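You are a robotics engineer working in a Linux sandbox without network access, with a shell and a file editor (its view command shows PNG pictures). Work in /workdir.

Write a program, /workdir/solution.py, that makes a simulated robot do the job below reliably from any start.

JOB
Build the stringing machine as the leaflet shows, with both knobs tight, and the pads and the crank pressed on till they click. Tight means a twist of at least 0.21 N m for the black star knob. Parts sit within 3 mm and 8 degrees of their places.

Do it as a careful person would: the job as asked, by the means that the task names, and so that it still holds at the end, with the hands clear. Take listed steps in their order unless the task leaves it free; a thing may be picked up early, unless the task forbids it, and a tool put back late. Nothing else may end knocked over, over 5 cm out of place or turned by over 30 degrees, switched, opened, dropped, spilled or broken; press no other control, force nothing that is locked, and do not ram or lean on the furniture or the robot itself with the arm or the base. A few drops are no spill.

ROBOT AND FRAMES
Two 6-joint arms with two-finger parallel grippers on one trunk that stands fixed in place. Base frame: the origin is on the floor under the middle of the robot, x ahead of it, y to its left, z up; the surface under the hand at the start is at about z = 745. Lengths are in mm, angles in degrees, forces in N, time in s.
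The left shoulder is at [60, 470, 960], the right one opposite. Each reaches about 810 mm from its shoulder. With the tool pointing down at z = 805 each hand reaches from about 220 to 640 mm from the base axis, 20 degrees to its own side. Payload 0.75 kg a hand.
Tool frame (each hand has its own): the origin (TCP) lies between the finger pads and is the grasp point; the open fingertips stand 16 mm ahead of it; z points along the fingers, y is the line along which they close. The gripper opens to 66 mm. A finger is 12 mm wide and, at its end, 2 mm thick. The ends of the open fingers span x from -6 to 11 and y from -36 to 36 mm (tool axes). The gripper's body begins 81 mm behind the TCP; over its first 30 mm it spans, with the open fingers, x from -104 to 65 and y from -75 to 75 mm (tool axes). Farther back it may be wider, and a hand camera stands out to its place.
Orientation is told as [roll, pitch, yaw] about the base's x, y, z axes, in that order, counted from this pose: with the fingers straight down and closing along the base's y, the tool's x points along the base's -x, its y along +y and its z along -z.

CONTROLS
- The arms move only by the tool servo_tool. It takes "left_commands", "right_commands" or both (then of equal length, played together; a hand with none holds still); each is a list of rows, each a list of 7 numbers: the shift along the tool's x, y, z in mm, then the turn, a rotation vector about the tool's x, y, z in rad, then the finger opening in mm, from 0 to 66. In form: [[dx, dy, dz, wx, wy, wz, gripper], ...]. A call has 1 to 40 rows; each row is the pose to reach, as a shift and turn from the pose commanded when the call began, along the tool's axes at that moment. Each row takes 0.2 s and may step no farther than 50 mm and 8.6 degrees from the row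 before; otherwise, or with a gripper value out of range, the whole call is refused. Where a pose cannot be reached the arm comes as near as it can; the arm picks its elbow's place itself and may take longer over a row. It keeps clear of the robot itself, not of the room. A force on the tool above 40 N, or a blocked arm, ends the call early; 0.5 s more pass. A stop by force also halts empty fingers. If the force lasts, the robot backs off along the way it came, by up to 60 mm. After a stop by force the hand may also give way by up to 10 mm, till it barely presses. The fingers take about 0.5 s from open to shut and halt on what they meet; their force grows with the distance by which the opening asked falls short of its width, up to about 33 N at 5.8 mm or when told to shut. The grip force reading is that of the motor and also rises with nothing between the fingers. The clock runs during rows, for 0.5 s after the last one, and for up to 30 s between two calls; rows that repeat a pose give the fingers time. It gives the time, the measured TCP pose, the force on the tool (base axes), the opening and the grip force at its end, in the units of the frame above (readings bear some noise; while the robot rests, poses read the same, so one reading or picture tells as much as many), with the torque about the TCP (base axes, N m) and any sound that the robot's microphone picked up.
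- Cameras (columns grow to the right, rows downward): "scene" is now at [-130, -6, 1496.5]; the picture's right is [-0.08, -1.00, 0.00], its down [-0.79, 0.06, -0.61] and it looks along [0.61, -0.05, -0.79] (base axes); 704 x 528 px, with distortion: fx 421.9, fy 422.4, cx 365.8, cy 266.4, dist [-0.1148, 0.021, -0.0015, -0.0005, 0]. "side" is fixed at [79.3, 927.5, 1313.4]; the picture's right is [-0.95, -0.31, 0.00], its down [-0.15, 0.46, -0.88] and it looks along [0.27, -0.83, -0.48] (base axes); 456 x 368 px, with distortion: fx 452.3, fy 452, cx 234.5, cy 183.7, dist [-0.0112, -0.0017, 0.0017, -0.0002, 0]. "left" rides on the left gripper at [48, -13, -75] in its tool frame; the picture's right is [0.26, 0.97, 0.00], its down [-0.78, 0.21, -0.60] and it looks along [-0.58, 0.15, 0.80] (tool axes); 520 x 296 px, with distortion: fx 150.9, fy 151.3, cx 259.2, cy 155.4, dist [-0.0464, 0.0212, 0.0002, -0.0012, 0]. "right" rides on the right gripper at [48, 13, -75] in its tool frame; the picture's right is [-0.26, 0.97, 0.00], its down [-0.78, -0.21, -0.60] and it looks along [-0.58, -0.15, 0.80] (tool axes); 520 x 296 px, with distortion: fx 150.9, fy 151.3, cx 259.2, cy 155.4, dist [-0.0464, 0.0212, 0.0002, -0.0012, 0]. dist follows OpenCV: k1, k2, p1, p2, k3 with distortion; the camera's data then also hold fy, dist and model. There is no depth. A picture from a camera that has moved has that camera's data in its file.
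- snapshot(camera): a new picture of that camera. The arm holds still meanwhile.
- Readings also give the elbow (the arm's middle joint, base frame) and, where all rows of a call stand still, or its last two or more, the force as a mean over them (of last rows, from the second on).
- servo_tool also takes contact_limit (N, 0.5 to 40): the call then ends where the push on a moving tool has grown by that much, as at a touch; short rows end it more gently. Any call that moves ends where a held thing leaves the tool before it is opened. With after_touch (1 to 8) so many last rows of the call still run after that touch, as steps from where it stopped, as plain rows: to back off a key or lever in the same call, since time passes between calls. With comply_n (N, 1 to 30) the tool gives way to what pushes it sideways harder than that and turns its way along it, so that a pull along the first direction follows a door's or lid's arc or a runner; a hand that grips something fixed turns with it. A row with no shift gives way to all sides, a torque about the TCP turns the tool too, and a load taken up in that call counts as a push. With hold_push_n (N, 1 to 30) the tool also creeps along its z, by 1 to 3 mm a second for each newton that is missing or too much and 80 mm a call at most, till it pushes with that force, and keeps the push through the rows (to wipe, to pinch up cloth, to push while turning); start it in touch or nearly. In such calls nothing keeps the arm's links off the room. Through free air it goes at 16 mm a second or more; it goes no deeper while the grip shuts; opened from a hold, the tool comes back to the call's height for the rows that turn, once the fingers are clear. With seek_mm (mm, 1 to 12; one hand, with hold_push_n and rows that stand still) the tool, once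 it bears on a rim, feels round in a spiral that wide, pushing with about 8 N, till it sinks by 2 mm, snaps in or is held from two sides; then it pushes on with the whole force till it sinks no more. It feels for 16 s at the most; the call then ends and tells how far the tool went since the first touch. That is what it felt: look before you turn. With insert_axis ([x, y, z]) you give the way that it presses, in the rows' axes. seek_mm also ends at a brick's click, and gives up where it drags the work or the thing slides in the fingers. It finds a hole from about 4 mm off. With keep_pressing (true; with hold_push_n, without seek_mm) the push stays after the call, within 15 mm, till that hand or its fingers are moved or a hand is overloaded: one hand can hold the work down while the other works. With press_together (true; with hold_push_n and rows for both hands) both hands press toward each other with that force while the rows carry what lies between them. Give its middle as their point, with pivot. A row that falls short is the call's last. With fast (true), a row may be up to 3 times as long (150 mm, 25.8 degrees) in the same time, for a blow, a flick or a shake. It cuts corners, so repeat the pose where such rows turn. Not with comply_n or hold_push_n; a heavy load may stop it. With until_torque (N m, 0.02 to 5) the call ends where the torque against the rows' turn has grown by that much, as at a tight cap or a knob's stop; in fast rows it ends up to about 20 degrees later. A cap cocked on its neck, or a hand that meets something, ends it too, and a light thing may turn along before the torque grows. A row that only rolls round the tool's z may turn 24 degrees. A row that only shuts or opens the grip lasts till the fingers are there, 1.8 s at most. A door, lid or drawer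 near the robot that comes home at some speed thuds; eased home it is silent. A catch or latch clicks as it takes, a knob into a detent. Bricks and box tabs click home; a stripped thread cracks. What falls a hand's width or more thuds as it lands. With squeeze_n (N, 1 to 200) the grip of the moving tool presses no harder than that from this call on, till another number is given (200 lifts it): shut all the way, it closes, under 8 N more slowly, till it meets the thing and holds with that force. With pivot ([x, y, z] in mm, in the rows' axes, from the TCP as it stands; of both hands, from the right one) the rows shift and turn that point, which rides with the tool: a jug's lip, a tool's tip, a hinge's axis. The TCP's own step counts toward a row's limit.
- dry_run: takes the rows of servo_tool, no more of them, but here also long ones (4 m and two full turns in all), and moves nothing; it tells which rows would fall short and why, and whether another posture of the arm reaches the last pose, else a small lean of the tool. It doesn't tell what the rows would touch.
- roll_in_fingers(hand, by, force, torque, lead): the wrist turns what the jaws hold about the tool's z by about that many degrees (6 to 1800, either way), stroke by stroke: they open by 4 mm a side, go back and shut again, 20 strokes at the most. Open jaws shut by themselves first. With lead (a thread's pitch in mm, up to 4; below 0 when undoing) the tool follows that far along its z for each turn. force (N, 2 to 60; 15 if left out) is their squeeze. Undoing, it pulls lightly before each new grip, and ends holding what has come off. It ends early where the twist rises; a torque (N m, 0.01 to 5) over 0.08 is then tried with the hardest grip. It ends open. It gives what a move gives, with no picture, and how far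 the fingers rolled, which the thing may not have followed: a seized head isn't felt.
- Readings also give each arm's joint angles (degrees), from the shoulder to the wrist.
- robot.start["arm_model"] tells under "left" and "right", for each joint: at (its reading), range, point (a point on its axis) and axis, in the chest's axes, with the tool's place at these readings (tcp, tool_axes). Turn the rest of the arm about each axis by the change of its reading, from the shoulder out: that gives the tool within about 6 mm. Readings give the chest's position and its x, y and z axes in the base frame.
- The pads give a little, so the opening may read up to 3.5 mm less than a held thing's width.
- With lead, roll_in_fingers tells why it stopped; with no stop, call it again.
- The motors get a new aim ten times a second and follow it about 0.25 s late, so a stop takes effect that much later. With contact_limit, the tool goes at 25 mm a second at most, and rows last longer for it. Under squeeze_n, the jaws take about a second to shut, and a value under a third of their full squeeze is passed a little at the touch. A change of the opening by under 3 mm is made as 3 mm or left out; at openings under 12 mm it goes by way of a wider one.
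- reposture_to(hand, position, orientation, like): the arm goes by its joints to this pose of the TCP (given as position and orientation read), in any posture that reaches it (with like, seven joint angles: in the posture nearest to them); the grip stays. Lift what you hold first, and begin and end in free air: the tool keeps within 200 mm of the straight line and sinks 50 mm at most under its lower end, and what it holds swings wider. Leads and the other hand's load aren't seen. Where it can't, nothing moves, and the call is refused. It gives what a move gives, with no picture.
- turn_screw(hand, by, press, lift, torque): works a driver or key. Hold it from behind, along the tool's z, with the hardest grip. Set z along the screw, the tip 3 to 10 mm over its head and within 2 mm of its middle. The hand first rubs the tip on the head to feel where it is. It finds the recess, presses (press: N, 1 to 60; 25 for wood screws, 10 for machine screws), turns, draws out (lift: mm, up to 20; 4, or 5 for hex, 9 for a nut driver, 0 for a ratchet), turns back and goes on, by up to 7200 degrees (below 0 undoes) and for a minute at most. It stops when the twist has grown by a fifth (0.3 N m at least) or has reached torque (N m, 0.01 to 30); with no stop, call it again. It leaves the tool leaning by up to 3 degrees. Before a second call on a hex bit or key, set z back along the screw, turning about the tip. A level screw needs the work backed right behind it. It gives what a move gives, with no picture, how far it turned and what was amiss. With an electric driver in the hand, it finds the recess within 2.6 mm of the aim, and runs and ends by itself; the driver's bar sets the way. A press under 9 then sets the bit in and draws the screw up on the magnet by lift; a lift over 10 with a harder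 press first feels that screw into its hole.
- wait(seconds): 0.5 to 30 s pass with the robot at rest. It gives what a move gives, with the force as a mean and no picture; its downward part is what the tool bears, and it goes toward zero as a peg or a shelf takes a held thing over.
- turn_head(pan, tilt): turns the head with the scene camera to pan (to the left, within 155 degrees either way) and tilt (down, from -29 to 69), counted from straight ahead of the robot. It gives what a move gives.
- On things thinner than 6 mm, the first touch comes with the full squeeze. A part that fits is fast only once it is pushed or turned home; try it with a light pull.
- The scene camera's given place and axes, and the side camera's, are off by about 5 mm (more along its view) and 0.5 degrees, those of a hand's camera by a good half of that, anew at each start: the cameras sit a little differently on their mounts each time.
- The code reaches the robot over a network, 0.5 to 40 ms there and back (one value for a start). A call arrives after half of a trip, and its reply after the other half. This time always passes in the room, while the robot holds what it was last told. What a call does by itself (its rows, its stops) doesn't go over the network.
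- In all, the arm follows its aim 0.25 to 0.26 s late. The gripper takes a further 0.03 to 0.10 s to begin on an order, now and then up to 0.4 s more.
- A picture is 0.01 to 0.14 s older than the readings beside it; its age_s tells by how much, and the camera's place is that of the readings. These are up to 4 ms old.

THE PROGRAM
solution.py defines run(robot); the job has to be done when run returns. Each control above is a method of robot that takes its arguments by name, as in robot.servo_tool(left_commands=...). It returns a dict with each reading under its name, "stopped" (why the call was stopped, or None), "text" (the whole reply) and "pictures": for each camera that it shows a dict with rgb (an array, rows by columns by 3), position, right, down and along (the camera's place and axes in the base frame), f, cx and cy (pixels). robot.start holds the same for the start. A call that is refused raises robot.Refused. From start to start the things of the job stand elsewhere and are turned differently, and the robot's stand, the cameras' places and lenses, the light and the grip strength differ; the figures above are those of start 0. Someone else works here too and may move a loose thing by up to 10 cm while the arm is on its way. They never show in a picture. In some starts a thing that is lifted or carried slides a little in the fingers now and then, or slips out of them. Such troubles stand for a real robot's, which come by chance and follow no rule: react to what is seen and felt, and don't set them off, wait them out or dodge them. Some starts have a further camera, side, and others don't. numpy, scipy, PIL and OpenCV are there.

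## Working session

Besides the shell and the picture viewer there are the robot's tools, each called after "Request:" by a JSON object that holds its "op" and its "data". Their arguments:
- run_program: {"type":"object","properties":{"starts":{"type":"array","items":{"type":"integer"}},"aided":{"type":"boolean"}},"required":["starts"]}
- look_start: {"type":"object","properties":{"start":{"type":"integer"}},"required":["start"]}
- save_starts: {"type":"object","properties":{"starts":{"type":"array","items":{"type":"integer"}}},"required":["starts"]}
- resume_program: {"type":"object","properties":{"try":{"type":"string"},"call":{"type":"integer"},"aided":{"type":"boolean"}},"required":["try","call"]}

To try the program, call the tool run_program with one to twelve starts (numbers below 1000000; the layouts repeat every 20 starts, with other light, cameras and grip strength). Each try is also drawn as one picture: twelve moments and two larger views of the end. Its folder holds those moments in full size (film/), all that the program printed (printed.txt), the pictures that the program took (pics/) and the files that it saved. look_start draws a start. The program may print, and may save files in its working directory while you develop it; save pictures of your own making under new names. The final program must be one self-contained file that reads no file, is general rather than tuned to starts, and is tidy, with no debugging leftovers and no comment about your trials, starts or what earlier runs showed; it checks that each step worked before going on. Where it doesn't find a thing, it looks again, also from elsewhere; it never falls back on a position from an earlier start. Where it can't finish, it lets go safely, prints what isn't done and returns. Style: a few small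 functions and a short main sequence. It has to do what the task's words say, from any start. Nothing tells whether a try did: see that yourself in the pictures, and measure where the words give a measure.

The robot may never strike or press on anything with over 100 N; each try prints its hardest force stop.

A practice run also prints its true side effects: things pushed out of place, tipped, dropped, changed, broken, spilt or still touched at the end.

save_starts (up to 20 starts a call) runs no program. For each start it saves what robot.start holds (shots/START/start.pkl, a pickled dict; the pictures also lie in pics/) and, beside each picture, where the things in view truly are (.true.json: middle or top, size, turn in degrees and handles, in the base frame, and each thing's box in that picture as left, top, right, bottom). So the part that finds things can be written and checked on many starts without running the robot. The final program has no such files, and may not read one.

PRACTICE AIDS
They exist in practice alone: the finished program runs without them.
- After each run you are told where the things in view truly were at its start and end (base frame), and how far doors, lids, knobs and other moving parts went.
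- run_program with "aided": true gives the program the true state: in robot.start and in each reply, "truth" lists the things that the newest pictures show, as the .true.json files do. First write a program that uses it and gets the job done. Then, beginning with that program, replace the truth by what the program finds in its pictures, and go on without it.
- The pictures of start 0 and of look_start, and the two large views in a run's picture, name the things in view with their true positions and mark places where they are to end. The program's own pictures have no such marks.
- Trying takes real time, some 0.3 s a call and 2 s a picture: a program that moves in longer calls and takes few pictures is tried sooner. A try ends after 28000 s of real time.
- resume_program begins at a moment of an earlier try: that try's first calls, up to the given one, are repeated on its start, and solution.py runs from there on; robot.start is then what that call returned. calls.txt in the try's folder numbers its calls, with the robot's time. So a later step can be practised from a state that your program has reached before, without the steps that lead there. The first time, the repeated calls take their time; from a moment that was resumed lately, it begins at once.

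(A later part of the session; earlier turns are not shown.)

```bash
cd /workdir && cat src/j_steps.py src/k_hands.py src/g_world.py
```

```text
# ---------------------------------------------------------------- the leaflet

PITCH = 1.25
TIGHT = 0.62  # N m as read, of which up to 0.2 are the joints' friction


class Step:
    """A part's place on the base or on an earlier step's part.

    entries are the heights over its seat at which it meets a tip or a shoulder; play is how far it can turn there.
    locks is the step whose part it keeps from turning. Up to the height in low it counts as seated; glare makes
    a pale part look nearer than it is.
    """

    def __init__(self, kind, on, at, entries, play=0.5, locks=None):
        self.kind, self.on, self.at, self.entries, self.play, self.locks = KINDS[kind], on, at, entries, play, locks
        self.clicks, self.screws = kind in ("pad", "crank"), kind == "knob"
        self.low = 5.5 if self.kind.colour == PALE else 2.6
        self.part, self.fast, self.done = None, False, False

    def parent(self, world):
        return self.on.part if self.on else world.base

    def seat(self, world):
        return self.parent(world).pose @ self.at

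    def mouth(self, world):
        """The place over which the part starts down: its seat, or for the pin the hole in the bar."""
        return self.locks.part.pose @ inverse(self.locks.at) @ self.at if self.kind.name == "pin" else self.seat(world)

    def hold(self, world, part, offset):
        """Counts the part as built, at an offset from its seat."""
        self.part, part.parent, part.guess = part, self.parent(world), self.at @ offset
        part.pose = self.seat(world) @ offset
        part.sure = sureness([0.5, 0.5, 0.05], [0.05, 0.05, self.play])
        world.built.append(part)

    def take_back(self, world):
        """Counts the part as a loose one again."""
        part, self.part = self.part, None
        part.parent, part.sure, part.even, part.inspected = None, None, False, True
        world.built.remove(part)
        world.loose.append(part)

    def side(self, world):
        """The side of the arm that has to do it while the other holds the bar down; 0 if that needs no holding."""
        return np.sign(self.seat(world)[1, 3] - world.base.pose[1, 3]) if self.on else 0


def leaflet():
    bar = Step("bar", None, flat(0, 0, DECK + 12), (24,), 1.5)
    forks = [Step("fork", bar, flat(x, 0, 59, np.pi * (x > 0)), (23, 8), 3) for x in (-POST, POST)]
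    return [Step("ring", None, flat(0, 0, DECK), (36,)), bar, Step("pin", None, flat(*BUSH, DECK + 3.7), (22, 8.3), locks=bar),
            *(Step("tower", bar, flat(x, 0, 14), (68, 53), 3) for x in (-POST, POST)), *forks,
            *(Step("knob", bar, flat(fork.at[0, 3], 0, 68.2), (14,), 8, fork) for fork in forks),
            *(Step("pad", fork, flat(*pin, 9.2), (13,)) for fork in forks[::-1] for pin in FORK_PINS),
            Step("wheel", None, flat(*SPINDLE, DECK + 46), (54, 43.5)),
            Step("drum", None, flat(*SPINDLE, DECK + 56.2), (44, 33)),
            Step("crank", None, flat(*SPINDLE, DECK + 90), (10,), 3)]


# ---------------------------------------------------------------- taking and setting down


def search(world, spots, views=(), floors=FLOORS):
    find_parts(world, world.cover(spots, views), spots, floors)


def search_for_missing(world):
    """Looks for missing parts round the place where one was last seen, and then all over the table."""
    spots = table_spots(world, True)
    apart = np.linalg.norm((spots - world.last_seen)[:, :2], axis=1)
    left = spots[:, 1] > world.base.pose[1, 3]
    nearer = left == (world.last_seen[1] > world.base.pose[1, 3])
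    for chosen in (apart < 130, apart < 260, nearer, ~nearer):
        if world.missing() and chosen.any():
            search(world, spots[chosen])


def inspect(world, part):
    """Refits a loose part to close pictures, those of a lying pad along its bore; forgets it if it isn't there."""
    bore = part.pose[:3, 2]
    sights = (unit(bore - 0.7 * Z), unit(-bore - 0.7 * Z), -Z) if part.kind.name == "pad" and abs(bore[2]) < 0.7 else [None] * 3
    views = world.look_round(part, sights)
    world.loose.remove(part)
    world.last_seen = part.middle()
    seen = improved(world, part, views) if views else part
    if seen.merit < 0.4:
        raise Setback(f"the {part.kind.name} is no longer where it was")
    part.pose, part.merit, part.even, part.inspected = seen.pose, seen.merit, seen.even, True
    world.loose.append(part)


def sight(world, arm):
    """Measures how the part lies in the hand. Gives the step from where the arm takes its tool to be to where it is.

    It counts as slid or swung round in the fingers only if that fits the picture clearly better, a small part the more so.
    """
    shape, view = arm.held.shape, arm.look()
    world.measure([view], held=[Body(shape, view.tool @ arm.in_hand, margin=3)])
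    for finger in view.blockers[:2]:
        finger.margin = 0.5
    tool = view.pose @ inverse(arm.mount())
    axes, tries = np.kron(np.eye(2), tool[:3, :3]), []
    firm = axes @ sureness([0.65, 0.5, 0.4], [0.4, 0.8, 0.7]) @ axes.T
    firm = np.linalg.inv(np.linalg.inv(firm) + np.diag([0, 0, 1, 0, 0, 0]))
    slack = axes @ sureness([2, 0.6, 2], [0.6, 5, 0.7]) @ axes.T
    doubt = np.clip((20 / shape.radius) ** 2, 0.03, 0.35)
    starts = [(slid, 0, firm, 0.08 * (slid > 0) + slid / 100) for slid in (0, 3, 6, 9)]
    starts += [(slid, swung, slack, doubt + slid / 50) for slid in (0, 5) for swung in (0, -10, 10)]
    for slid, swung, sure, handicap in starts:
        at = tool @ pose(Z * 10, spin(Y * swung * DEG)) @ pose(-Z * 10) @ arm.as_taken
        body = Body(shape, shifted(at, -Z * slid), sure)
        fit([view], [body], (), (2.5, 1.5) if sure is firm else (4, 2.5, 1.5), still=True)
        tries.append((np.divide(*agreement([view], [body])) - handicap, body.pose))
    arm.in_hand = inverse(tool) @ max(tries, key=lambda t: t[0])[1]
    return tool @ inverse(view.tool)


def take(world, arm, source, index):
    """Takes and lifts a loose part. False if a look from above asks for a closer look and a new plan."""
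    part, grip, width = source.part, source.grips.poses[index[2]], source.grips.widths[index[2]]
    part.pose, arm.opening = source.poses[index[1]], source.openings[index]
    world.tried.append(part.pose @ grip)
    world.travel(arm, arm.joints_to(backed_off(part.pose @ grip, 60)))
    view = arm.look()
    seen = Part(part.kind, part.pose)
    seen.sure = sureness([2, 2, 0.05], [0.05, 0.05, 3]) if part.even else sureness(1, 2)
    fit([view], [seen], world.things([part]), (3, 2, 1.5), still=True)
    world.loose.remove(part)
    there = merit(world, seen, [view])
    world.loose.append(part)
    if there < (0.15 if part.inspected else 0.4):
        part.inspected, part.merit = False, 0.0
        world.tried.pop()
        return False
    part.pose, world.last_seen = seen.pose, seen.middle()
    tool = part.pose @ grip
    start = backed_off(tool, np.clip(carry(part.pose, part.shape.corners)[:, 2].max() - tool[2, 3] + 22, 10, 30))
    world.loose.remove(part)
    arm.slide_to(start)
    arm.settle(start, 1.2)
    if not arm.slide_to(tool, 0.25) or arm.above(tool) > 3.5:
        raise Setback(f"the fingers didn't get down to the {part.kind.name}")
    arm.fingers_to(0)
    if not width - 6.5 < arm.gap < width + 4.5:
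        raise Setback(f"the fingers closed to {arm.gap:.0f} mm on the {part.kind.name}")
    off = gap_between(inverse(arm.tool()) @ part.pose, inverse(grip))
    arm.held, arm.in_hand, arm.width = part, nudged(inverse(grip), off * [1, 0, 1, 0, 1, 0]), arm.gap
    arm.as_taken, arm.load = arm.in_hand, source.grips.load
    if not arm.slide_to(shifted(arm.tool(), Z * 55)):
        raise Setback(f"the {part.kind.name} is stuck")
    return True


def draw_out(arm, rise):
    """Lifts the held part, gently at first. False if it is stuck."""
    start = arm.tool()
    arm.slide_to(shifted(start, Z * 18), 0.25)
    if arm.above(start) < 8:
        arm.follow([arm.joints], 0.2)
        return False
    return arm.slide_to(shifted(start, Z * rise), 0.25)


def hover(world, arm, place, height):
    """Brings the held part to a height over its place, which is a function as that place is measured anew.

    Gives the tool pose that has the part in its place.
    """
    world.travel(arm, arm.joints_to(arm.sparing(shifted(place() @ inverse(arm.in_hand), Z * (height + 10)))))
    world.last_seen = place()[:3, 3]
    tool = inverse(sight(world, arm)) @ place() @ inverse(arm.in_hand)
    if leeway(arm.joints_to(tool)) < -4 or world.room(hand_at(tool, arm.gap)[:1], (), 3) < 2:
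        raise Setback(f"the {arm.held.kind.name} has shifted too far in the hand")
    arm.slide_to(shifted(tool, Z * height))
    return tool


def let_go(world, arm, rise):
    arm.held, arm.load = None, 0.0
    wide = min(arm.width + 20, OPEN)
    arm.fingers_to(wide if clearance(hand_at(arm.tool(), wide), world.loose, 4) > 3 else min(arm.width + 11, OPEN))
    arm.slide_to(backed_off(arm.tool(), rise))


def leave(world, arm, at):
    """Lets go of the held part, which then lies loose at the pose."""
    part = arm.held
    let_go(world, arm, 45)
    part.pose, part.merit, part.even, part.inspected = at, 0.0, True, False
    world.loose.append(part)


def put(world, arm, at):
    tool = hover(world, arm, lambda: at, 24)
    arm.settle(shifted(tool, Z * 18), 1.5)
    arm.slide_to(shifted(tool, -Z * 1.5), 0.2)
    leave(world, arm, at)


def put_back(world, arm):
    """Sets the held part down where it was taken, however it has swung in the fingers since."""
    tool = arm.held.pose @ inverse(arm.as_taken)
    world.travel(arm, arm.joints_to(shifted(tool, Z * 70)))
    arm.slide_to(shifted(tool, Z * 2), 0.2)
    leave(world, arm, arm.held.pose)


def put_aside(world, arm):
    """Sets what the hand holds on a free spot that suits the way it is held, or else back."""
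    grips = Grips(arm.held.shape, [(inverse(arm.in_hand), arm.width + 2, 0.0)], arm.load, -np.inf)
    stops = stops_for(world, arm.held, arm.tool()[:3, 3], side=arm.side, grips=grips)
    for stop in sorted(stops, key=lambda stop: stop.costs.min()):
        with contextlib.suppress(Setback):
            if arm.held:
                put(world, arm, stop.poses[stop.best()[1]])
    if arm.held:
        put_back(world, arm)


def fetch(world, kind, side, goal_for, help_out):
    """Takes a part of the kind in a grip that suits its goal, setting it down on the way where that is needed.

    One that lies on the machine comes first. help_out puts the other hand in its place by the goal.
    Gives the arm and the pose that the part is to have.
    """
    parts = sorted((part for part in world.loose if part.kind is kind),
                   key=lambda part: (part.middle()[2] < TABLE + DECK + 6, -side * part.middle()[1]))
    for _ in range(10):
        if not parts:
            break
        part = parts[0]
        if not (part.plain() or part.inspected):
            inspect(world, part)
        goal = goal_for(part)
        legs = next_leg(world, part, goal)[1]
        if not legs:
            part.inspected, part.merit = False, 0.0
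            parts.pop(0)
            continue
        source, target, hand, grip = legs[0]
        arm, at = world.arms[hand], target.poses[target.choice(hand, grip)[1]]
        index = source.choice(hand, grip)
        if target is goal and crowding(lifting(source.tools[index[1:]], 60), goal.beside) < 2:
            help_out()
        else:
            let_up(world)
        if take(world, arm, source, index):
            if target is goal:
                help_out()
                return arm, at
            put(world, arm, at)
    raise Setback(f"no {kind.name} could be taken")


def touch(world, arm, tool, exactly=False):
    """Sets the shut fingertips down at the pose, if asked exactly as a picture from over it shows it."""
    arm.opening = 0.0
    world.travel(arm, arm.joints_to(drawn_back(tool, 40)))
    if exactly:
        tool = world.correction(arm) @ tool
    arm.slide_to(shifted(tool, Z * 12))
    arm.settle(shifted(tool, Z * 7), 1.5)
    arm.slide_to(shifted(tool, -Z * 2), 0.2)


def hold_down(world, arm, tool):
    if tool is not None and not arm.pressing:
        touch(world, arm, tool)
        arm.pressing, world.other_hand = 18.0, hand_at(arm.tool(), 0)
        arm.bear_down(arm.pressing)


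def let_up(world):
    for arm in world.arms:
        if arm.pressing:
            arm.slide_to(shifted(arm.tool(), Z * 12), 0.25)
            arm.pressing, world.other_hand = 0.0, []
            arm.slide_to(drawn_back(arm.tool(), 30))


# ---------------------------------------------------------------- the workplace and moves through it


class World:
    """The arms, the fixed things, and the parts as far as they have been seen."""

    def __init__(self, robot):
        self.robot, self.arms = robot, [Arm(robot, "left"), Arm(robot, "right")]
        self.base, self.boards, self.furniture, self.loose, self.built = None, [], [], [], []
        self.other_hand, self.last_seen, self.tried = [], None, []
        self.arms[0].other, self.arms[1].other = self.arms[::-1]

    def things(self, without=()):
        return [b for b in (self.base, *self.boards, *self.loose, *self.built) if b not in without]

    def nearer_arm(self, spot):
        return min(self.arms, key=lambda arm: np.linalg.norm(spot - shoulder(arm.side)))

    def lacking(self, kind):
        return kind.count - sum(part.kind is kind for part in self.loose + self.built)

    def missing(self):
        return [kind for kind in KINDS.values() if self.lacking(kind) and len(kind.grips.poses)]

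    def ground(self, points):
        """The height of the table, the board, the base or the bar under each point."""
        heights = np.full(len(points), TABLE)
        for body in (*self.boards, self.base, *(part for part in self.built if part.shape is BAR)):
            slab, local = body.shape.hulls[0], carry(inverse(body.pose), points)
            heights[((local > slab.min(0)) & (local < slab.max(0)))[:, :2].all(1)] = body.pose[2, 3] + slab[:, 2].max()
        return heights

    def room(self, bodies, without=(), within=25.0):
        """The least gap between the bodies and everything else."""
        lowest = min(carry(body.pose, body.shape.corners)[:, 2].min() for body in bodies)
        return clearance(bodies, self.things(without) + self.furniture + self.other_hand, min(within, lowest - TABLE))

    def moving_with(self, arm, tool):
        return hand_at(tool, arm.opening) + ([Body(arm.held.shape, tool @ arm.in_hand)] if arm.held else [])

    def raised(self, arm, joints, by):
        """The joint angles with the wrist swung up about the shoulder, but not in over it."""
        reach, height = wrist_place(joints)
        inward = reach - np.sqrt(max(reach ** 2 + height ** 2 - (height + by) ** 2, min(reach, 220) ** 2))
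        tool, _, points = chain(arm.side, joints)
        step = (joints_for(arm.side, shifted(tool, Z * by - inward * unit((points[4] - points[0]) * (1 - Z)))) - joints)[1:3]
        lifted = joints + np.r_[0, step, 0, -step.sum() * np.cos(joints[3]), 0]
        return np.clip(lifted, JOINT_RANGE[0] + 7 * DEG, JOINT_RANGE[1] - 7 * DEG)

    def route_room(self, arm, corners, enough):
        least = enough
        for a, b in zip(corners, corners[1:]):
            count = int(abs(b - a).sum() / (5 * DEG)) + 2
            for k in range(1, count):
                least = self.room(self.moving_with(arm, arm.tool(a + (b - a) * k / count)), (), least)
        return least

    def travel(self, arm, goal):
        """Takes the arm to the joint angles in goal by the lowest route that keeps clear."""
        if not arm.other.pressing:
            self.park(arm.other)
        if arm.adrift:
            arm.jump_to(arm.joints)
        if arm.overtaxed(arm.tool()) and np.linalg.norm((arm.tool(goal) - arm.tool())[:2, 3]) > 30:
            arm.draw_in()
        ends = [self.room(self.moving_with(arm, arm.tool(joints)), (), 28) for joints in (arm.joints, goal)]
        best = None
        for height in (0, 930, 980, 1040, 1100, 1170):
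            corners = [self.raised(arm, joints, height - arm.tool(joints)[2, 3])
                       for joints in (arm.joints, goal) if arm.tool(joints)[2, 3] < height] + [goal]
            room = self.route_room(arm, [arm.joints, *corners], min(ends))
            if best is None or room > best[0] + 1:
                best = room, corners
            if room >= min(ends) - 1:
                break
        if best[0] < min(ends[0] - 2, 3):
            raise Setback(f"the {arm.name} arm has no clear way")
        if not arm.follow(best[1], 0.7 if arm.held else 1.0):
            raise Setback(f"the {arm.name} arm was stopped on its way")
        if abs(arm.joints - goal).max() > 2.5 * DEG:
            arm.jump_to(goal)

    def park(self, arm):
        if abs(arm.joints - parked(arm.side)).max() > 10 * DEG:
            if arm.adrift:
                arm.jump_to(arm.joints)
            arm.follow([self.raised(arm, arm.joints, max(0.0, 1010 - arm.tool()[2, 3])), parked(arm.side)], 0.7 if arm.held else 1.0)

    def look_at(self, arm, spot, distance=170, earlier=(), wanted=None, without=()):
        """Takes a hand picture of the spot, along the wanted sight or from another side than the earlier views."""
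        others = [unit(spot - view.pose[:3, 3]) for view in earlier]
        choices = []
        for out, aside, roll, far in itertools.product(range(-30, 61, 15), (-36, -18, 0, 18, 36), range(-150, 151, 50), (0, 50)):
            tool = looking(arm, spot, hand_axes(arm, spot, out, aside, roll), distance + far)
            joints = in_reach(arm, tool)
            if joints is not None:
                eye = carry(tool, camera_mount(arm.side)[:3, 3])
                sight = unit(spot - eye)
                cost = abs(joints - arm.joints).max() * 0.3 + far / 60 + 4 * max(0, 0.8 + sight[2])
                cost += sum(12 * max(0, sight @ other - 0.78) for other in others)
                choices.append((cost + (0 if wanted is None else 12 * (1 - sight @ wanted)), joints, tool, eye))
        screens = [b for b in self.things(without) + self.furniture + self.other_hand
                   if b.shape.distance(carry(inverse(b.pose), [spot]), 12) >= 12]
        for _, joints, tool, eye in sorted(choices, key=lambda choice: choice[0]):
            blocked = any(b.shape.hides(carry(inverse(b.pose), eye), carry(inverse(b.pose), [spot]), 4)[0] for b in screens)
            if not blocked and self.room(self.moving_with(arm, tool)) > 18 and arm.may_go(tool):
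                self.travel(arm, joints)
                return arm.look()
        raise Setback(f"the {arm.name} hand can't look at {spot.round()}")

    def look_round(self, part, sights=(None, None)):
        """Close pictures of a part from several sides."""
        arm, views = self.nearer_arm(part.middle()), []
        arm.opening = OPEN
        for wanted in sights:
            with contextlib.suppress(Setback):
                views.append(self.look_at(arm, part.middle(), 150 + min(part.shape.radius, 80), views, wanted, [part]))
        return views

    def measure(self, views, without=(), held=()):
        """Sets the views and the built parts right by each other."""
        for view in views:
            view.sure = sureness(0.7, 0.15)
            view.blockers += self.other_hand
        fit(views, self.things([*self.loose, *without]), [*self.loose, *without, *held], (4, 2.5, 1.5))

    def correction(self, arm):
        """Takes a hand picture. Gives the step from where the machine is to where the arm has to aim for it."""
        view = arm.look()
        self.measure([view])
        return view.guess @ inverse(view.pose)

    def staleness(self, tool):
        """A cost for poses like those that were tried already in this step."""
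        return 3 * sum(np.linalg.norm(gap_between(tool, tried) * np.repeat([1, 40], 3)) < 20 for tried in self.tried) ** 2

    def check_base(self):
        """Looks whether the machine has been shifted, and follows it if so."""
        views, tries, others, machine = [], [], self.loose + self.built, [self.base, *self.built]
        for arm in self.arms:
            arm.opening = OPEN
            with contextlib.suppress(Setback):
                views.append(self.look_at(arm, carry(self.base.pose, (50 - 130 * arm.side, 0, DECK + 10)), 230, wanted=-Z))
        for x, y, turn in itertools.product((-15, 0, 15), range(-24, 25, 12), range(-6, 7, 3)):
            trial = Body(BASE, self.base.pose @ flat(x, y, 0, turn * DEG), sureness([8, 8, 0.05], [0.05, 0.05, 3]))
            fit(views, [trial], others, (8, 5, 3, 2, 1.5), still=True)
            tries.append((np.divide(*agreement(views, [trial], others)), trial.pose))
        step = max(tries, key=lambda t: t[0])[1] @ inverse(self.base.pose)
        moved = [Body(body.shape, step @ body.pose) for body in machine]
        before, after = (np.divide(*agreement(views, bodies, self.loose)) for bodies in (machine, moved))
        if after > max(0.4, 1.15 * before) and abs(carry(moved[0].pose - self.base.pose, BASE.corners)).max() > 2.5:
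            for body in machine:
                body.pose = step @ body.pose

    def cover(self, spots, views=()):
        """Adds hand pictures to the views till each spot has been seen twice from near by."""
        views = list(views)
        for arm in self.arms:
            open_spots = spots[(spots[:, 1] - self.base.pose[1, 3] + 40) * arm.side > 0]
            while True:
                open_spots = open_spots[sum((view.shows(open_spots) for view in views), np.zeros(len(open_spots))) < 2]
                if not len(open_spots):
                    break
                near = np.linalg.norm(open_spots[:, None] - open_spots, axis=2) < 90
                best = np.argmax(near.sum(1) - np.linalg.norm(open_spots - arm.tool()[:3, 3], axis=1) / 100)
                with contextlib.suppress(Setback):
                    views.append(self.look_at(arm, open_spots[best], 250, wanted=-Z))
                open_spots = np.delete(open_spots, best, 0)
        return views

    def scene(self, pan=0):
        """A picture from the head with the arms out of the way, set right by the base and the boards."""
        self.robot.turn_head(pan=pan, tilt=52)
        view = View(self.robot.snapshot(camera="scene")["pictures"]["scene"])
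        if self.base:
            view.sure, view.blockers = sureness(5, 0.5), self.furniture[:1]
            fit([view], [self.base, *self.boards], (), (5, 3, 2, 1.5))
        return view

    def get_bearings(self):
        """Finds the base and the boards and calibrates both arms. Gives the pictures taken."""
        for arm in self.arms:
            arm.jump_to(parked(arm.side))
        for pan in (0, 15, -15, 30, -30):
            view = self.scene(pan)
            self.base = find_base(view)
            if self.base:
                break
        else:
            raise Setback("the machine's base is not to be seen")
        self.boards = find_boards(view, self.base)
        views = []
        for arm in self.arms:
            taken = []
            for turn, enough in ((0, 0.65), (25, 0.6), (-25, 0.5)):
                taken += calibration_views(arm, self.base, turn)
                self.park(arm)
                if calibrate(arm, taken, self.base, self.boards) > enough:
                    break
            else:
                raise Setback(f"the {arm.name} camera's pictures don't fit the base")
            views += taken
        for board in self.boards:
            board.sure = None
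        foot = (self.arms[0].errors[6:9] + self.arms[1].errors[6:9]) / 2
        self.furniture = [Body(PLATE, pose(foot)), Body(LEAFLET, self.base.pose)]
        return views


def table_spots(world, deck=False, spacing=50):
    """Spots over the boards, the table round them and, if asked, the machine's deck, where parts may lie."""
    spots = carry(world.base.pose, [(x, y, 15) for x in range(-440, 580, spacing) for y in range(-270, 200, spacing)
                                    if x < -165 or x > 275 or y < (150 if deck else -70)])
    return spots[spots[:, 0] > world.furniture[0].pose[0, 3] + 205]
```

```bash
cd /workdir && cat src/b_view.py src/d_shapes.py src/f_base.py; cat fake.py t45.py; cat rv.py off.py
```

```text
# ---------------------------------------------------------------- pictures and edge fitting


class Body:
    """A shape at a pose. sure (6 x 6) weighs a step away from the pose in guess; None fixes the pose.

    With a parent, guess is told in the parent's frame.
    """

    def __init__(self, shape, at, sure=None, margin=-0.25):
        self.shape, self.pose, self.guess, self.sure, self.margin = shape, at, at, sure, margin
        self.parent = None


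def sureness(shift, turn):
    """The weights for spreads in mm and in degrees, each one value or three."""
    return np.diag(1 / np.r_[np.ones(3) * shift, np.ones(3) * turn * DEG] ** 2)


class View:
    """A picture with its lens and the camera's pose."""

    def __init__(self, picture):
        self.rgb = picture["rgb"]
        self.smooth = cv2.GaussianBlur(self.rgb.astype(np.float32), (0, 0), 0.7)
        self.focal = np.array([picture["f"], picture.get("fy", picture["f"])])
        self.centre = np.array([picture["cx"], picture["cy"]])
        self.dist = np.array(picture.get("dist", np.zeros(5)), float)
        axes = np.array([picture["right"], picture["down"], picture["along"]], float).T
        self.told = pose(picture["position"], Rotation.from_matrix(axes).as_matrix())
        self.pose = self.guess = self.told
        self.sure, self.parent, self.paints, self.blockers = None, None, None, []

    def pixels(self, points):
        local = carry(inverse(self.pose), points)
        depth = np.maximum(local[:, 2], 1e-3)
        x, y = local[:, 0] / depth, local[:, 1] / depth
        k1, k2, p1, p2, k3 = self.dist
        r2 = x * x + y * y
        gain = 1 + r2 * (k1 + r2 * (k2 + r2 * k3))
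        bent = np.c_[x * gain + 2 * p1 * x * y + p2 * (r2 + 2 * x * x),
                     y * gain + 2 * p2 * x * y + p1 * (r2 + 2 * y * y)]
        return np.clip(bent * self.focal + self.centre, -1e4, 1e4)

    def rays(self, pixels):
        lens = np.array([[self.focal[0], 0, self.centre[0]], [0, self.focal[1], self.centre[1]], [0, 0, 1]])
        straight = cv2.undistortPointsIter(np.asarray(pixels, float).reshape(-1, 1, 2), lens, self.dist,
                                           None, None, (3, 30, 1e-8)).reshape(-1, 2)
        return np.c_[straight, np.ones(len(straight))] @ self.pose[:3, :3].T

    def on_level(self, pixels, z):
        rays = self.rays(pixels)
        return self.pose[:3, 3] + rays * ((z - self.pose[2, 3]) / rays[:, 2])[:, None]

    def inside(self, pixels, border=3):
        size = np.array(self.rgb.shape[1::-1])
        return ((pixels > border) & (pixels < size - 1 - border)).all(1)

    def colours(self, pixels):
        where = pixels.reshape(len(pixels), -1, 2).astype(np.float32)
        found = cv2.remap(self.smooth, where, None, cv2.INTER_LINEAR, borderMode=cv2.BORDER_REPLICATE)
        return found.reshape(*pixels.shape[:-1], 3)

    def unhidden(self, points, bodies):
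        seen = np.ones(len(points), bool)
        for body in bodies:
            back = inverse(body.pose)
            seen &= ~body.shape.hides(carry(back, self.pose[:3, 3]), carry(back, points), body.margin)
        return seen

    def free_of(self, bodies):
        """A mask of the pixels that neither the fingers nor the bodies cover."""
        height, width = self.rgb.shape[:2]
        pixels = np.stack(np.meshgrid(np.arange(1.5, width, 4), np.arange(1.5, height, 4)), -1)
        free = self.unhidden(self.pose[:3, 3] + self.rays(pixels) * 2000, [*bodies, *self.blockers])
        return cv2.resize(cv2.erode(free.reshape(pixels.shape[:2]).astype(np.float32), None), (width, height))

    def shows(self, points):
        """Which points it shows from near by and from well above."""
        rays = points - self.pose[:3, 3]
        return (self.inside(self.pixels(points), 12) & self.unhidden(points, self.blockers)
                & (np.linalg.norm(rays, axis=1) < 400) & (unit(rays)[:, 2] < -0.55))


class Edges:
    """The edge samples of some bodies that a view shows, and the picture's edges near them."""

    def __init__(self, view, bodies, blockers=(), outline=False):
        self.view, self.bodies = view, bodies
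        picks = [body.shape.facing(carry(inverse(body.pose), view.pose[:3, 3]), outline) for body in bodies]
        self.owner = np.concatenate([np.full(len(p), i) for i, p in enumerate(picks)])
        self.index = np.concatenate(picks)
        self.local = np.vstack([b.shape.points[p] for b, p in zip(bodies, picks)])
        steps = np.vstack([b.shape.tangents[p] * b.shape.lengths[p, None] @ b.pose[:3, :3].T
                           for b, p in zip(bodies, picks)])
        points = self.points()
        self.at = view.pixels(points)
        along = (view.pixels(points + 0.1 * steps) - self.at) * 10
        self.normal = unit(along[:, ::-1] * [1, -1])
        self.weight = np.minimum(np.linalg.norm(along, axis=1) / 3, 1)
        self.keep(view.inside(self.at))
        self.keep(view.unhidden(self.points(), [*bodies, *blockers, *view.blockers]))

    def keep(self, rows):
        for name in ("owner", "index", "local", "at", "normal", "weight"):
            setattr(self, name, getattr(self, name)[rows])

    def points(self):
        poses = np.array([body.pose for body in self.bodies])[self.owner]
        return np.einsum("nij,nj->ni", poses[:, :3, :3], self.local) + poses[:, :3, 3]

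    def search(self, reach):
        """Notes each step in colour along the samples' normals, within reach pixels."""
        offsets = np.arange(-np.ceil(reach) - 1.5, np.ceil(reach) + 1.6, 0.5)
        line = self.at[:, None] + self.normal[:, None] * offsets[:, None]
        beside = (self.normal[:, ::-1] * [1, -1])[:, None]
        colours = sum(self.view.colours(line + beside * k) for k in (-1, 0, 1)) / 3
        slope = np.linalg.norm(colours[:, 2:] - colours[:, :-2], axis=2)
        slope /= np.sqrt(colours[:, 1:-1].mean(2) / 150 + 0.25)
        low, mid, high = slope[:, :-2], slope[:, 1:-1], slope[:, 2:]
        self.found = offsets[2:-2] + 0.25 * (low - high) / np.minimum(low - 2 * mid + high, -1e-6)
        self.strength = np.where((mid > low) & (mid >= high), np.clip((mid - 3) / 12, 0, 1), 0)
        self.strength *= np.sqrt(mid / (slope.max(1, keepdims=True) + 1e-6))
        self.found = np.where(self.strength > 0, self.found, 0)

    def misfit(self, points, tolerance):
        """Each sample's distance from its likeliest edge in pixels, and the trust in that edge."""
        moved = ((self.view.pixels(points) - self.at) * self.normal).sum(1)
        apart = self.found - moved[:, None]
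        trust = self.strength / (1 + (apart / tolerance) ** 2) ** 2
        rows, best = np.arange(len(points)), trust.argmax(1)
        return apart[rows, best], trust[rows, best]

    def slopes(self, points):
        """How each sample's pixel moves along its normal for a shift of its point."""
        axes = self.view.pose[:3, :3]
        local = (points - self.view.pose[:3, 3]) @ axes
        scaled = self.normal * self.view.focal / local[:, 2:]
        return np.c_[scaled, -(scaled * local[:, :2]).sum(1) / local[:, 2]] @ axes.T


def equations(found, free, tolerance, arm):
    """The normal equations of the edges for a step of each free thing and, last, of the arm's errors."""
    slots = {id(thing): slice(6 * k, 6 * k + 6) for k, thing in enumerate(free)}
    size = 6 * len(free) + (len(arm.errors) if arm else 0)
    weights, pull = np.zeros((size, size)), np.zeros(size)
    for edges in found:
        points, view = edges.points(), edges.view
        apart, trust = edges.misfit(points, tolerance)
        slopes, effect = edges.slopes(points), np.zeros((len(points), size))
        for thing, share in [(view, -1)] + [(b, edges.owner[:, None] == k) for k, b in enumerate(edges.bodies)]:
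            if id(thing) in slots:
                effect[:, slots[id(thing)]] = share * np.c_[slopes, np.cross(points - thing.pose[:3, 3], slopes)]
        if arm:
            effect[:, 6 * len(free):] = effect[:, slots[id(view)]] @ arm.camera_steps(view.joints)[1]
        weighed = effect.T * (trust * edges.weight / (0.4 + 0.4 * tolerance ** 2))
        weights, pull = weights + weighed @ effect, pull + weighed @ apart
    for thing in free:
        effect, guess = np.zeros((6, size)), thing.parent.pose @ thing.guess if thing.parent else thing.guess
        effect[:, slots[id(thing)]] = np.eye(6)
        if id(thing.parent) in slots:
            effect[:, slots[id(thing.parent)]] = -levered(guess[:3, 3] - thing.parent.pose[:3, 3])
        weighed = effect.T @ thing.sure
        weights, pull = weights + weighed @ effect, pull - weighed @ gap_between(thing.pose, guess)
    if arm:
        weights[6 * len(free):, 6 * len(free):] += np.diag(ERROR_SPREADS ** -2)
        pull[6 * len(free):] -= arm.errors * ERROR_SPREADS ** -2
    return weights, pull


def fit(views, bodies, blockers=(), reaches=(4, 2.5, 1.5), outline=False, arm=None, still=False):
    """Moves the free bodies, the free views unless still, and the arm's errors till model and pictures agree.

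    Gives the covariance of all that was free.
    """
    free = [thing for thing in (*bodies, *(() if still else views)) if thing.sure is not None]
    for reach in reaches:
        found = [edges for edges in (Edges(view, bodies, blockers, outline) for view in views) if len(edges.at)]
        for edges in found:
            edges.search(reach)
        for tolerance in (0.7 * reach, 0.5 * reach, 0.35 * reach):
            weights, pull = equations(found, free, tolerance, arm)
            step = np.linalg.solve(weights, pull)
            for k, thing in enumerate(free):
                thing.pose = nudged(thing.pose, step[6 * k:6 * k + 6])
            if arm:
                arm.correct(step[6 * len(free):], views)
    return np.linalg.inv(weights)


def agreement(views, bodies, blockers=()):
    """The length of model edge that the pictures bear out, and the length in view, in steps of 3 pixels."""
    borne, shown = 0.0, 1e-6
    for view in views:
        edges = Edges(view, bodies, blockers)
        if len(edges.at):
            edges.search(1.5)
            borne += edges.misfit(edges.points(), 1.2)[1] @ edges.weight
            shown += edges.weight.sum()
    return borne, shown


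# ---------------------------------------------------------------- the things of the job

TABLE = 745.0
BOARD = 9.0
DECK = 33.7
BUSH, SPINDLE, POST = (60, 0), (236.5, 0), 150
FORK_PINS = ((42, 70), (42, -70))

SLAB = prism(oblong(-165, 273.7, -59.4, 59.4), 3, DECK)
BASE = Shape(
    [SLAB, rod(7.8, DECK, DECK + 36), rod(10.7, DECK, DECK + 12, BUSH), rod(23.3, DECK, DECK + 6, SPINDLE),
     rod(15.3, DECK, DECK + 46, SPINDLE), rod(5.4, DECK, DECK + 89.5, SPINDLE),
     prism(square(8, SPINDLE), DECK + 89.5, DECK + 100)],
    [(circle(4.3, BUSH, 16), DECK + 12, 1)]
    + [(circle(3.1, (x, y), 8), DECK + 0.5, 1) for x in (-146, 173.3) for y in (-44.8, 44.8)], spacing=4)
BOARDS = {1: Shape([prism(oblong(-165, 165, -99.7, 99.7), 0, BOARD)], spacing=6),
          -1: Shape([prism(oblong(-165, 165, -104.7, 104.7), 0, BOARD)], spacing=6)}


def through(outline, height):
    return [(outline, height, 1), (outline, 0, -1)]


def fork_arm(pin):
    way = unit(np.array([36, np.sign(pin[1]) * 50]))
    turns = np.linspace(-90, 90, 7) * DEG
    tip = pin + np.outer(np.cos(turns), way * 10.5) + np.outer(np.sin(turns), way[::-1] * [12, -12])
    return prism(np.r_[tip, np.array([[-8, 20], [17, 20]]) * np.sign(pin)], 0, 9.2)


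RING = Shape([rod(27, 0, 12)], through(circle(8.3), 12))
BAR = Shape([prism(oblong(-170, 170, -24, 24), 0, 14)]
            + [solid for x in (-POST, POST) for solid in (prism(square(11.7, (x, 0)), 14, 67), rod(3.6, 67, 82, (x, 0)))],
            through(circle(8.3), 14) + through(circle(4.3, (60, 0), 16), 14) + through(circle(4.3, (-60, 0), 16), 14),
            spacing=3)
PIN = Shape([rod(10, 22.3, 42, chamfer=1.1), rod(3.8, 0, 22.3)])
TOWER = Shape([prism(square(40), 0, 45)], through(square(13), 45))
FORK = Shape([prism(square(39.8), 0, 9.2), prism(oblong(-36, -20, -14, 14), 0, 9.2)]
             + [solid for pin in FORK_PINS for solid in (fork_arm(pin), rod(3.7, 9.2, 22, pin))], through(square(13), 9.2))
KNOB = Shape([prism(circle(14.2, sides=6), 8, 22), rod(8.7, 0, 8)], [(circle(3.7, sides=16), 0, -1)])
PAD = Shape([rod(9, 0, 20, chamfer=1.4)], [(circle(4, sides=16), 0, -1)])
WHEEL = Shape([rod(26, 0, 10.2)], through(circle(6.6, sides=16), 10.2))
DRUM = Shape([rod(22, 0, 4), rod(15, 4, 30), rod(22, 30, 34)], through(circle(6.1, sides=16), 34))
CRANK = Shape([prism(square(21.6), 0, 12.4), prism(oblong(10.8, 59.6, -7, 7), 0.6, 7.9), rod(8.2, 7.9, 39.6, (50.2, 0), 1.3)],
              through(square(9), 12.4))
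HOLDER = Shape([rod(11.7, 0, 24)], [(circle(4.3, sides=16), 24, 1)])

FINGER = np.array([[10.5, 0, 16], [1, 0, 16], [10.5, 2, 16], [1, 2, 16], [27, 0, -42], [27, 10, -42], [-20, 0, -50],
                   [-20, 18, -50], [20, 20, -40]])
KNUCKLE = np.array([[x, y, z] for y in (0, 26) for x, z in
                    ((29, -46), (31, -52), (28, -58), (22, -81), (-24, -81), (-24, -50), (24, -42))])
FINGERS = {side: Shape([FINGER * [1, side, 1], KNUCKLE * [1, side, 1]], spacing=4) for side in (1, -1)}
HOUSING = Shape([prism(oblong(-30, 30, -75, 75), -104, -81), prism(oblong(-32, 32, -40, 40), -225, -104),
                 prism(oblong(30, 65, -28, 28), -100, -66),
                 np.array([[x, y, z] for y in (-23, 23) for x, z in ((-30, -100), (-103, -94), (-113, -117), (-74, -137), (-30, -125))])],
                spacing=6)
PLATE = Shape([prism(oblong(-100, 181, -630, 630), 700, 834)] + [prism(oblong(-60, 175, y - 85, y + 85), 834, 866) for y in (470, -470)],
              spacing=12)
LEAFLET = Shape([np.array([[x, y, z] for x in (-170, 320) for y, z in ((165, 0), (265, 290), (400, 0))])], spacing=12)
WORK_ROOM = Shape([rod(30, 0, 90), rod(85, 90, 260)], spacing=20)


# ---------------------------------------------------------------- the machine's base as a landmark


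def blue_of(view):
    red, green, blue = np.moveaxis(view.smooth, 2, 0)
    return (blue > 1.12 * red + 2) & (blue > 1.04 * green)


def largest(mask):
    count, labels, stats, _ = cv2.connectedComponentsWithStats(mask.astype(np.uint8))
    return labels == 1 + stats[1:, cv2.CC_STAT_AREA].argmax() if count > 1 else mask


def find_base(view):
    """The base as a scene picture shows it, or None."""
    mask = largest(cv2.morphologyEx(blue_of(view).astype(np.uint8), cv2.MORPH_OPEN, np.ones((5, 5))))
    if mask.sum() < 500:
        return None
    spots = view.on_level(np.argwhere(mask)[::3, ::-1], TABLE + 25)[:, :2]
    middle = spots.mean(0)
    way = np.linalg.eigh(np.cov(spots.T))[1][:, 1]
    tries = []
    for along in (way, -way):
        base = Body(BASE, flat(*(middle - 57 * along), TABLE, np.arctan2(along[1], along[0])),
                    sureness([20, 20, 0.01], [0.001, 0.001, 5]))
        fit([view], [base], reaches=(9, 6, 4, 2.5, 1.5))
        tries.append((np.divide(*agreement([view], [base])), base.pose))
    share, place = max(tries, key=lambda t: t[0])
    return Body(BASE, place) if share > 0.3 else None


def table_grey(view, base):
    """The table's colour in a picture, taken beside the base and beyond the boards."""
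    spots = carry(base.pose, [(x, y, 0) for x in range(-150, 280, 15) for y in (-150, -120, -90, 90, 120, 150)]
                  + [(x, y, 0) for x in (-470, -440, 560, 590) for y in range(-160, 180, 15)])
    pixels = view.pixels(spots)
    seen = view.inside(pixels) & view.unhidden(spots, [base, *view.blockers])
    colours = view.colours(pixels[seen]) if seen.sum() > 5 else view.smooth.reshape(-1, 3)[::50]
    plain = colours[(colours[:, 0] < 1.45 * colours[:, 2]) & (colours[:, 2] < 1.1 * colours[:, 0]) & (colours[:, 1] > 60)]
    return np.median(plain if len(plain) else colours, axis=0)


def wood_of(view, base):
    red, green, blue = np.moveaxis(view.smooth / table_grey(view, base), 2, 0)
    return (red > 1.45 * blue) & (red < 1.5 * green) & (red > 0.4)


def find_boards(view, base):
    """The two boards at the ends of the base, each anchored at its far inner corner."""
    wood = wood_of(view, base)
    pixels = np.argwhere(cv2.morphologyEx(wood.astype(np.uint8), cv2.MORPH_OPEN, np.ones((3, 3))))[:, ::-1]
    spots = view.on_level(pixels, TABLE + BOARD)[:, :2] - base.pose[:2, 3]
    boards = []
    for side, shape in BOARDS.items():
        near = (abs(spots[:, 0]) < 260) & (abs(spots[:, 1] - (300 if side > 0 else -410)) < 170)
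        mask = np.zeros_like(wood)
        mask[pixels[near, 1], pixels[near, 0]] = True
        top = view.on_level(np.argwhere(largest(mask))[:, ::-1], TABLE + BOARD)
        if len(top) > 1000:
            yaw = wrapped(cv2.minAreaRect(top[:, :2].astype(np.float32))[2] * DEG, 90 * DEG)
            corner = np.percentile(top @ spin(Z * yaw) * [1, -side, 1], 99.5, axis=0)
            middle = spin(Z * yaw) @ ((corner - shape.corners.max(0)) * [1, -side, 0])
            boards.append(Body(shape, flat(*middle[:2], TABLE, yaw), sureness([10, 10, 0.01], [0.001, 0.001, 3])))
    if boards:
        fit([view], boards, [base], (6, 4, 2.5, 1.5))
    return boards


def hand_axes(arm, spot, out=0.0, aside=0.0, roll=0.0):
    """Tool axes over a spot, the fingers leaning out from the shoulder and aside, rolled about them (degrees)."""
    away = spot - shoulder(arm.side)
    return (spin(Z * np.arctan2(away[1], away[0])) @ spin(np.array([aside, -out, 0]) * DEG)
            @ spin(Z * roll * DEG) @ POINTING_DOWN)


def looking(arm, spot, axes, distance):
    """The tool pose with these axes from which the hand camera sees the spot clear of the fingers."""
    sight = unit(np.array([-0.22, 0.06 * arm.side, 1]))
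    return pose(spot - axes @ (sight * distance + camera_mount(arm.side)[:3, 3]), axes)


def leeway(joints):
    """How many degrees the joints have left before the ends of their useful ranges."""
    spare = np.minimum(joints / DEG - [-75, -85, 26, -125, 12, -168], [105, 66, 168, 125, 121, 168] - joints / DEG).min(-1)
    return np.minimum(spare, (wrist_place(joints)[0] - 100) / 4)


def in_reach(arm, tool):
    joints = arm.joints_to(tool)
    return joints if leeway(joints) > 2 else None


def parked(side):
    axes = spin(Z * side * 40 * DEG) @ POINTING_DOWN
    return joints_for(side, pose((275, 650 * side, 1010), axes))


def calibration_views(arm, base, turn):
    """Hand pictures of the base and the nearer board from many sides."""
    near = np.array([-100, 0, DECK]) if arm.side > 0 else np.array([190, 0, DECK])
    views = []
    for along, across, out, aside, roll, distance in (
            (-190, 70, 15, 10, 90, 270), (-190, -60, -10, -15, 0, 260), (-170, -120, -5, 10, -110, 260),
            (-150, 60, 25, 15, -60, 270), (0, 0, 20, 20, -130, 260), (100, 0, 35, -15, -60, 250),
            (100, 0, 35, 10, 30, 240), (0, 0, 15, -20, 130, 250), (0, 0, 15, 0, 60, 290), (-60, -130, 5, 0, 0, 260)):
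        spot = carry(base.pose, near + [arm.side * along, across, 0])
        tools = [looking(arm, spot, hand_axes(arm, spot, lean, aside, roll + turn), distance) for lean in range(out, 60, 5)]
        for joints in [j for j in (in_reach(arm, tool) for tool in tools) if j is not None][:1]:
            arm.follow([joints])
            views.append(arm.look())
    return views


def calibrate(arm, views, base, boards):
    """Fits the arm's errors, first to the blue and wooden patches and then to all edges. Tells how well the base fits."""
    arm.errors, pictures = np.zeros(18), [view.smooth for view in views]
    for board in boards:
        board.pose = board.guess
    for view in views:
        arm.place_view(view)
        patches = np.dstack([wood_of(view, base), np.zeros(view.rgb.shape[:2]), blue_of(view)])
        view.smooth = cv2.GaussianBlur(patches.astype(np.float32) * 120, (0, 0), 1.0)
    slab = Body(Shape([SLAB], spacing=8), base.pose)
    fit(views, [slab] + [Body(board.shape, board.pose) for board in boards], (), (28, 20, 14), True, arm)
    fit(views, [slab, *boards], (), (20, 14, 14, 9, 6, 4), True, arm)
    for view, picture in zip(views, pictures):
        view.smooth = picture
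    fit(views, [base, *boards], (), (5, 3.5, 2.5, 2, 1.5), arm=arm)
    return np.divide(*agreement(views, [base], boards))
from off import *
LAY=pickle.load(open('/workdir/layouts.pkl','rb'))
class DryArm(Arm):
    def __init__(s,name,pic):
        s.name=name;s.side=1 if name=='left' else -1;s.errors=np.zeros(18);s.gap=66;s.pic=pic;s.opening=66;s.held=s.in_hand=None;s.load=0;s.joints=parked(s.side);s.pressing=0;s.adrift=False
    def follow(s,c,pace=1): s.joints=c[-1];return True
    def may_go(s,tool): return clearance(hand_at(tool,40),[Body(PLATE,np.eye(4))],20)>11
    def look(s):
        w=View(s.pic);w.joints=s.joints;w.gap=66;s.place_view(w);return w
def dry_world(s):
    st=pickle.load(open(f'/workdir/shots/{s}/start.pkl','rb'));w=World.__new__(World);w.arms=[DryArm(n,st['pictures'][n]) for n in ('left','right')]
    w.arms[0].other,w.arms[1].other=w.arms[::-1];B,boards,T=LAY[s];w.base=Body(BASE,B);w.boards=[Body(BOARDS[k],p) for k,p in zip((1,-1),boards)]
    w.furniture=[Body(PLATE,np.eye(4)),Body(LEAFLET,B)];w.loose=[];w.built=[];w.helper=None;w.other_hand=[];w.tried_grips=[];return w,T
from rv import *
import sys
k=load_run('059_start201');e=[e for e in k['views'] if e['n']>850][0]
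def mk(at):
    w=world_of(k,e);w.tried=[];w.last_seen=None
    w.loose=[p for p in w.loose if p.kind.name!='pad']
    steps=leaflet()
    for s,p in zip(steps,w.built): s.part=p
    s=[s for s in steps if s.kind.name=='pad']
    print([ (p.kind.name,p.middle().round()) for p in w.built][-4:])
    q=Part(KINDS['pad'],s[2].seat(w));w.built.append(q)
    p=Part(KINDS['pad'],at);w.loose.append(p);return w,p,s[3]
off=k['fur'][0][:3,3]*[1,1,0];print(off)
at=pose(np.array([430,-50,798.7])+off,ON_HEAD)
w,p,step=mk(at)
helper,holding,beside=helping(w,step)
goal=Station(w,p,step.seat(w),35,False,step.side(w),beside)
cost,legs=next_leg(w,p,goal)
print(cost,[(l[2],l[3]) for l in legs])
src,tg,hand,grip=legs[0];idx=src.choice(hand,grip);tool=src.tools[idx[1:]];arm=w.arms[hand];arm.opening=src.openings[idx]
print(tool.round(2),arm.opening)
for up in range(0,130,10): print(up,round(w.room(hand_at(backed_off(tool,up),arm.opening),[p],28),1),round(w.room(hand_at(drawn_back(tool,up),arm.opening),[p],28),1))
try: w.travel(arm,arm.joints_to(backed_off(tool,60)));print('ok')
except Setback as t: print(t)
from off import *
import json,sys
def load_run(run):
    d=glob.glob(f'/workdir/runs/{run}*')[0];k=pickle.load(open(d+'/views.pkl','rb'));js=sorted(glob.glob(d+'/pics/*_left.json')+glob.glob(d+'/pics/*_right.json'))
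    P=[(j,json.load(open(j))) for j in js if not os.path.basename(j).startswith('000')]
    for e in k['views']:
        c=[(j,p) for j,p in P if np.abs(np.array(p['position'])-e['told'][:3,3]).max()<.06]
        e['src']=c[0] if c else None
    return k
def view_of(e):
    j,p=e['src'];v=View(dict(p,rgb=cv2.imread(j[:-5]+'.png')[:,:,::-1].copy()));v.pose=v.guess=e['pose'];v.tool,v.gap,v.joints=e['tool'],e['gap'],e['joints']
    v.blockers=[Body(FINGERS[s], v.tool @ pose((0, s * v.gap / 2, 0)), margin=2.5) for s in (1, -1)];return v
def bodies_of(k,e):
    B=[Body(BASE,k['base'])]+[Body(KINDS[p[0]].shape,p[1]) for p in e['loose']+e['built']];h=e['held'][e['hand']=='right']
    if h: B.append(Body(KINDS[h[0]].shape,e['pose']@inverse(nudged(camera_mount(1 if e['hand']=='left' else -1),k['errors'][e['hand']=='right'][12:]))@h[1]))
    return B
def world_of(k,e):
    from fake import dry_world
    w,_=dry_world(0);w.base=Body(BASE,k['base']);w.boards=[Body(BOARDS[s],p) for s,p in zip((1,-1),k['boards'])];w.furniture=[Body(s,p) for s,p in zip((PLATE,LEAFLET),k['fur'])]
    for a,x in zip(w.arms,k['errors']): a.errors=x
    for n,p,m,ev,i in e['loose']: q=Part(KINDS[n],p);q.merit,q.even,q.inspected=m,ev,i;w.loose.append(q)
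    w.built=[Part(KINDS[n],p) for n,p in e['built']];return w
if __name__=='__main__':
    k=load_run(sys.argv[1]);lo,hi=int(sys.argv[2]),int(sys.argv[3]);z=float(sys.argv[4]) if len(sys.argv)>4 else 1
    E=[e for e in k['views'] if lo<=e['n']<=hi and e['src']];box=(130,20,390,280) if z>1 else None
    grid([draw(view_of(e),bodies_of(k,e) if len(sys.argv)<6 else [],int(z),box,tag='%d %s'%(e['n'],e['hand'])) for e in E],min(len(E),3),'v/rv.png')
from lib import *
from vw import *
def draw(view,bodies,z=2,box=None,gam=.75,blockers=(),tag=''):
    im=(255*(view.rgb[:,:,::-1]/255.)**gam).astype(np.uint8)
    x0,y0,x1,y1=box or (0,0,im.shape[1],im.shape[0])
    im=cv2.resize(im[y0:y1,x0:x1],None,fx=z,fy=z,interpolation=cv2.INTER_CUBIC)
    if bodies:
      E=Edges(view,bodies,blockers)
      if len(E.at):
        E.search(1.5);tr=E.misfit(E.points(),1.2)[1]
        for k,u in enumerate(E.at):
            c=(0,255,0) if tr[k]>.15 else (255,0,255)
            x,y=np.round((u-[x0,y0]+.5)*z-.5).astype(int)
            if 0<=x<im.shape[1] and 0<=y<im.shape[0]: im[y:y+1+(z>2),x:x+1+(z>2)]=c
    cv2.putText(im,tag,(4,14),0,.5,(255,255,0))
    return im
def around(v,pt,r=60):
    h,w=v.rgb.shape[:2];u=v.pixels(np.array([pt]))[0].astype(int);x=np.clip(u[0]-r,0,w-2*r);y=np.clip(u[1]-r,0,h-2*r);return (x,y,x+2*r,y+2*r)
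class FakeArm(Arm):
    def __init__(s,name,errors=None):
        s.name=name;s.side=1 if name=='left' else -1;s.errors=np.zeros(18) if errors is None else errors;s.guess=np.zeros(18);s.sure=np.diag(ERROR_SPREADS**-2);s.gap=66
def load(run):
    L,k=pickle.load(open(glob.glob(f'/workdir/runs/{run}*/log.pkl')[0],'rb'))
    for l in L:
        v=l['v']=View(l['pic']);v.pose=v.guess=l['pose'];v.joints=l['joints'];v.gap=l['gap'];v.tool=l.get('tool')
        if v.tool is not None: v.blockers=[Body(FINGERS[s], v.tool @ pose((0, s * v.gap / 2, 0)), margin=2.5) for s in (1, -1)]
    return L,k
```

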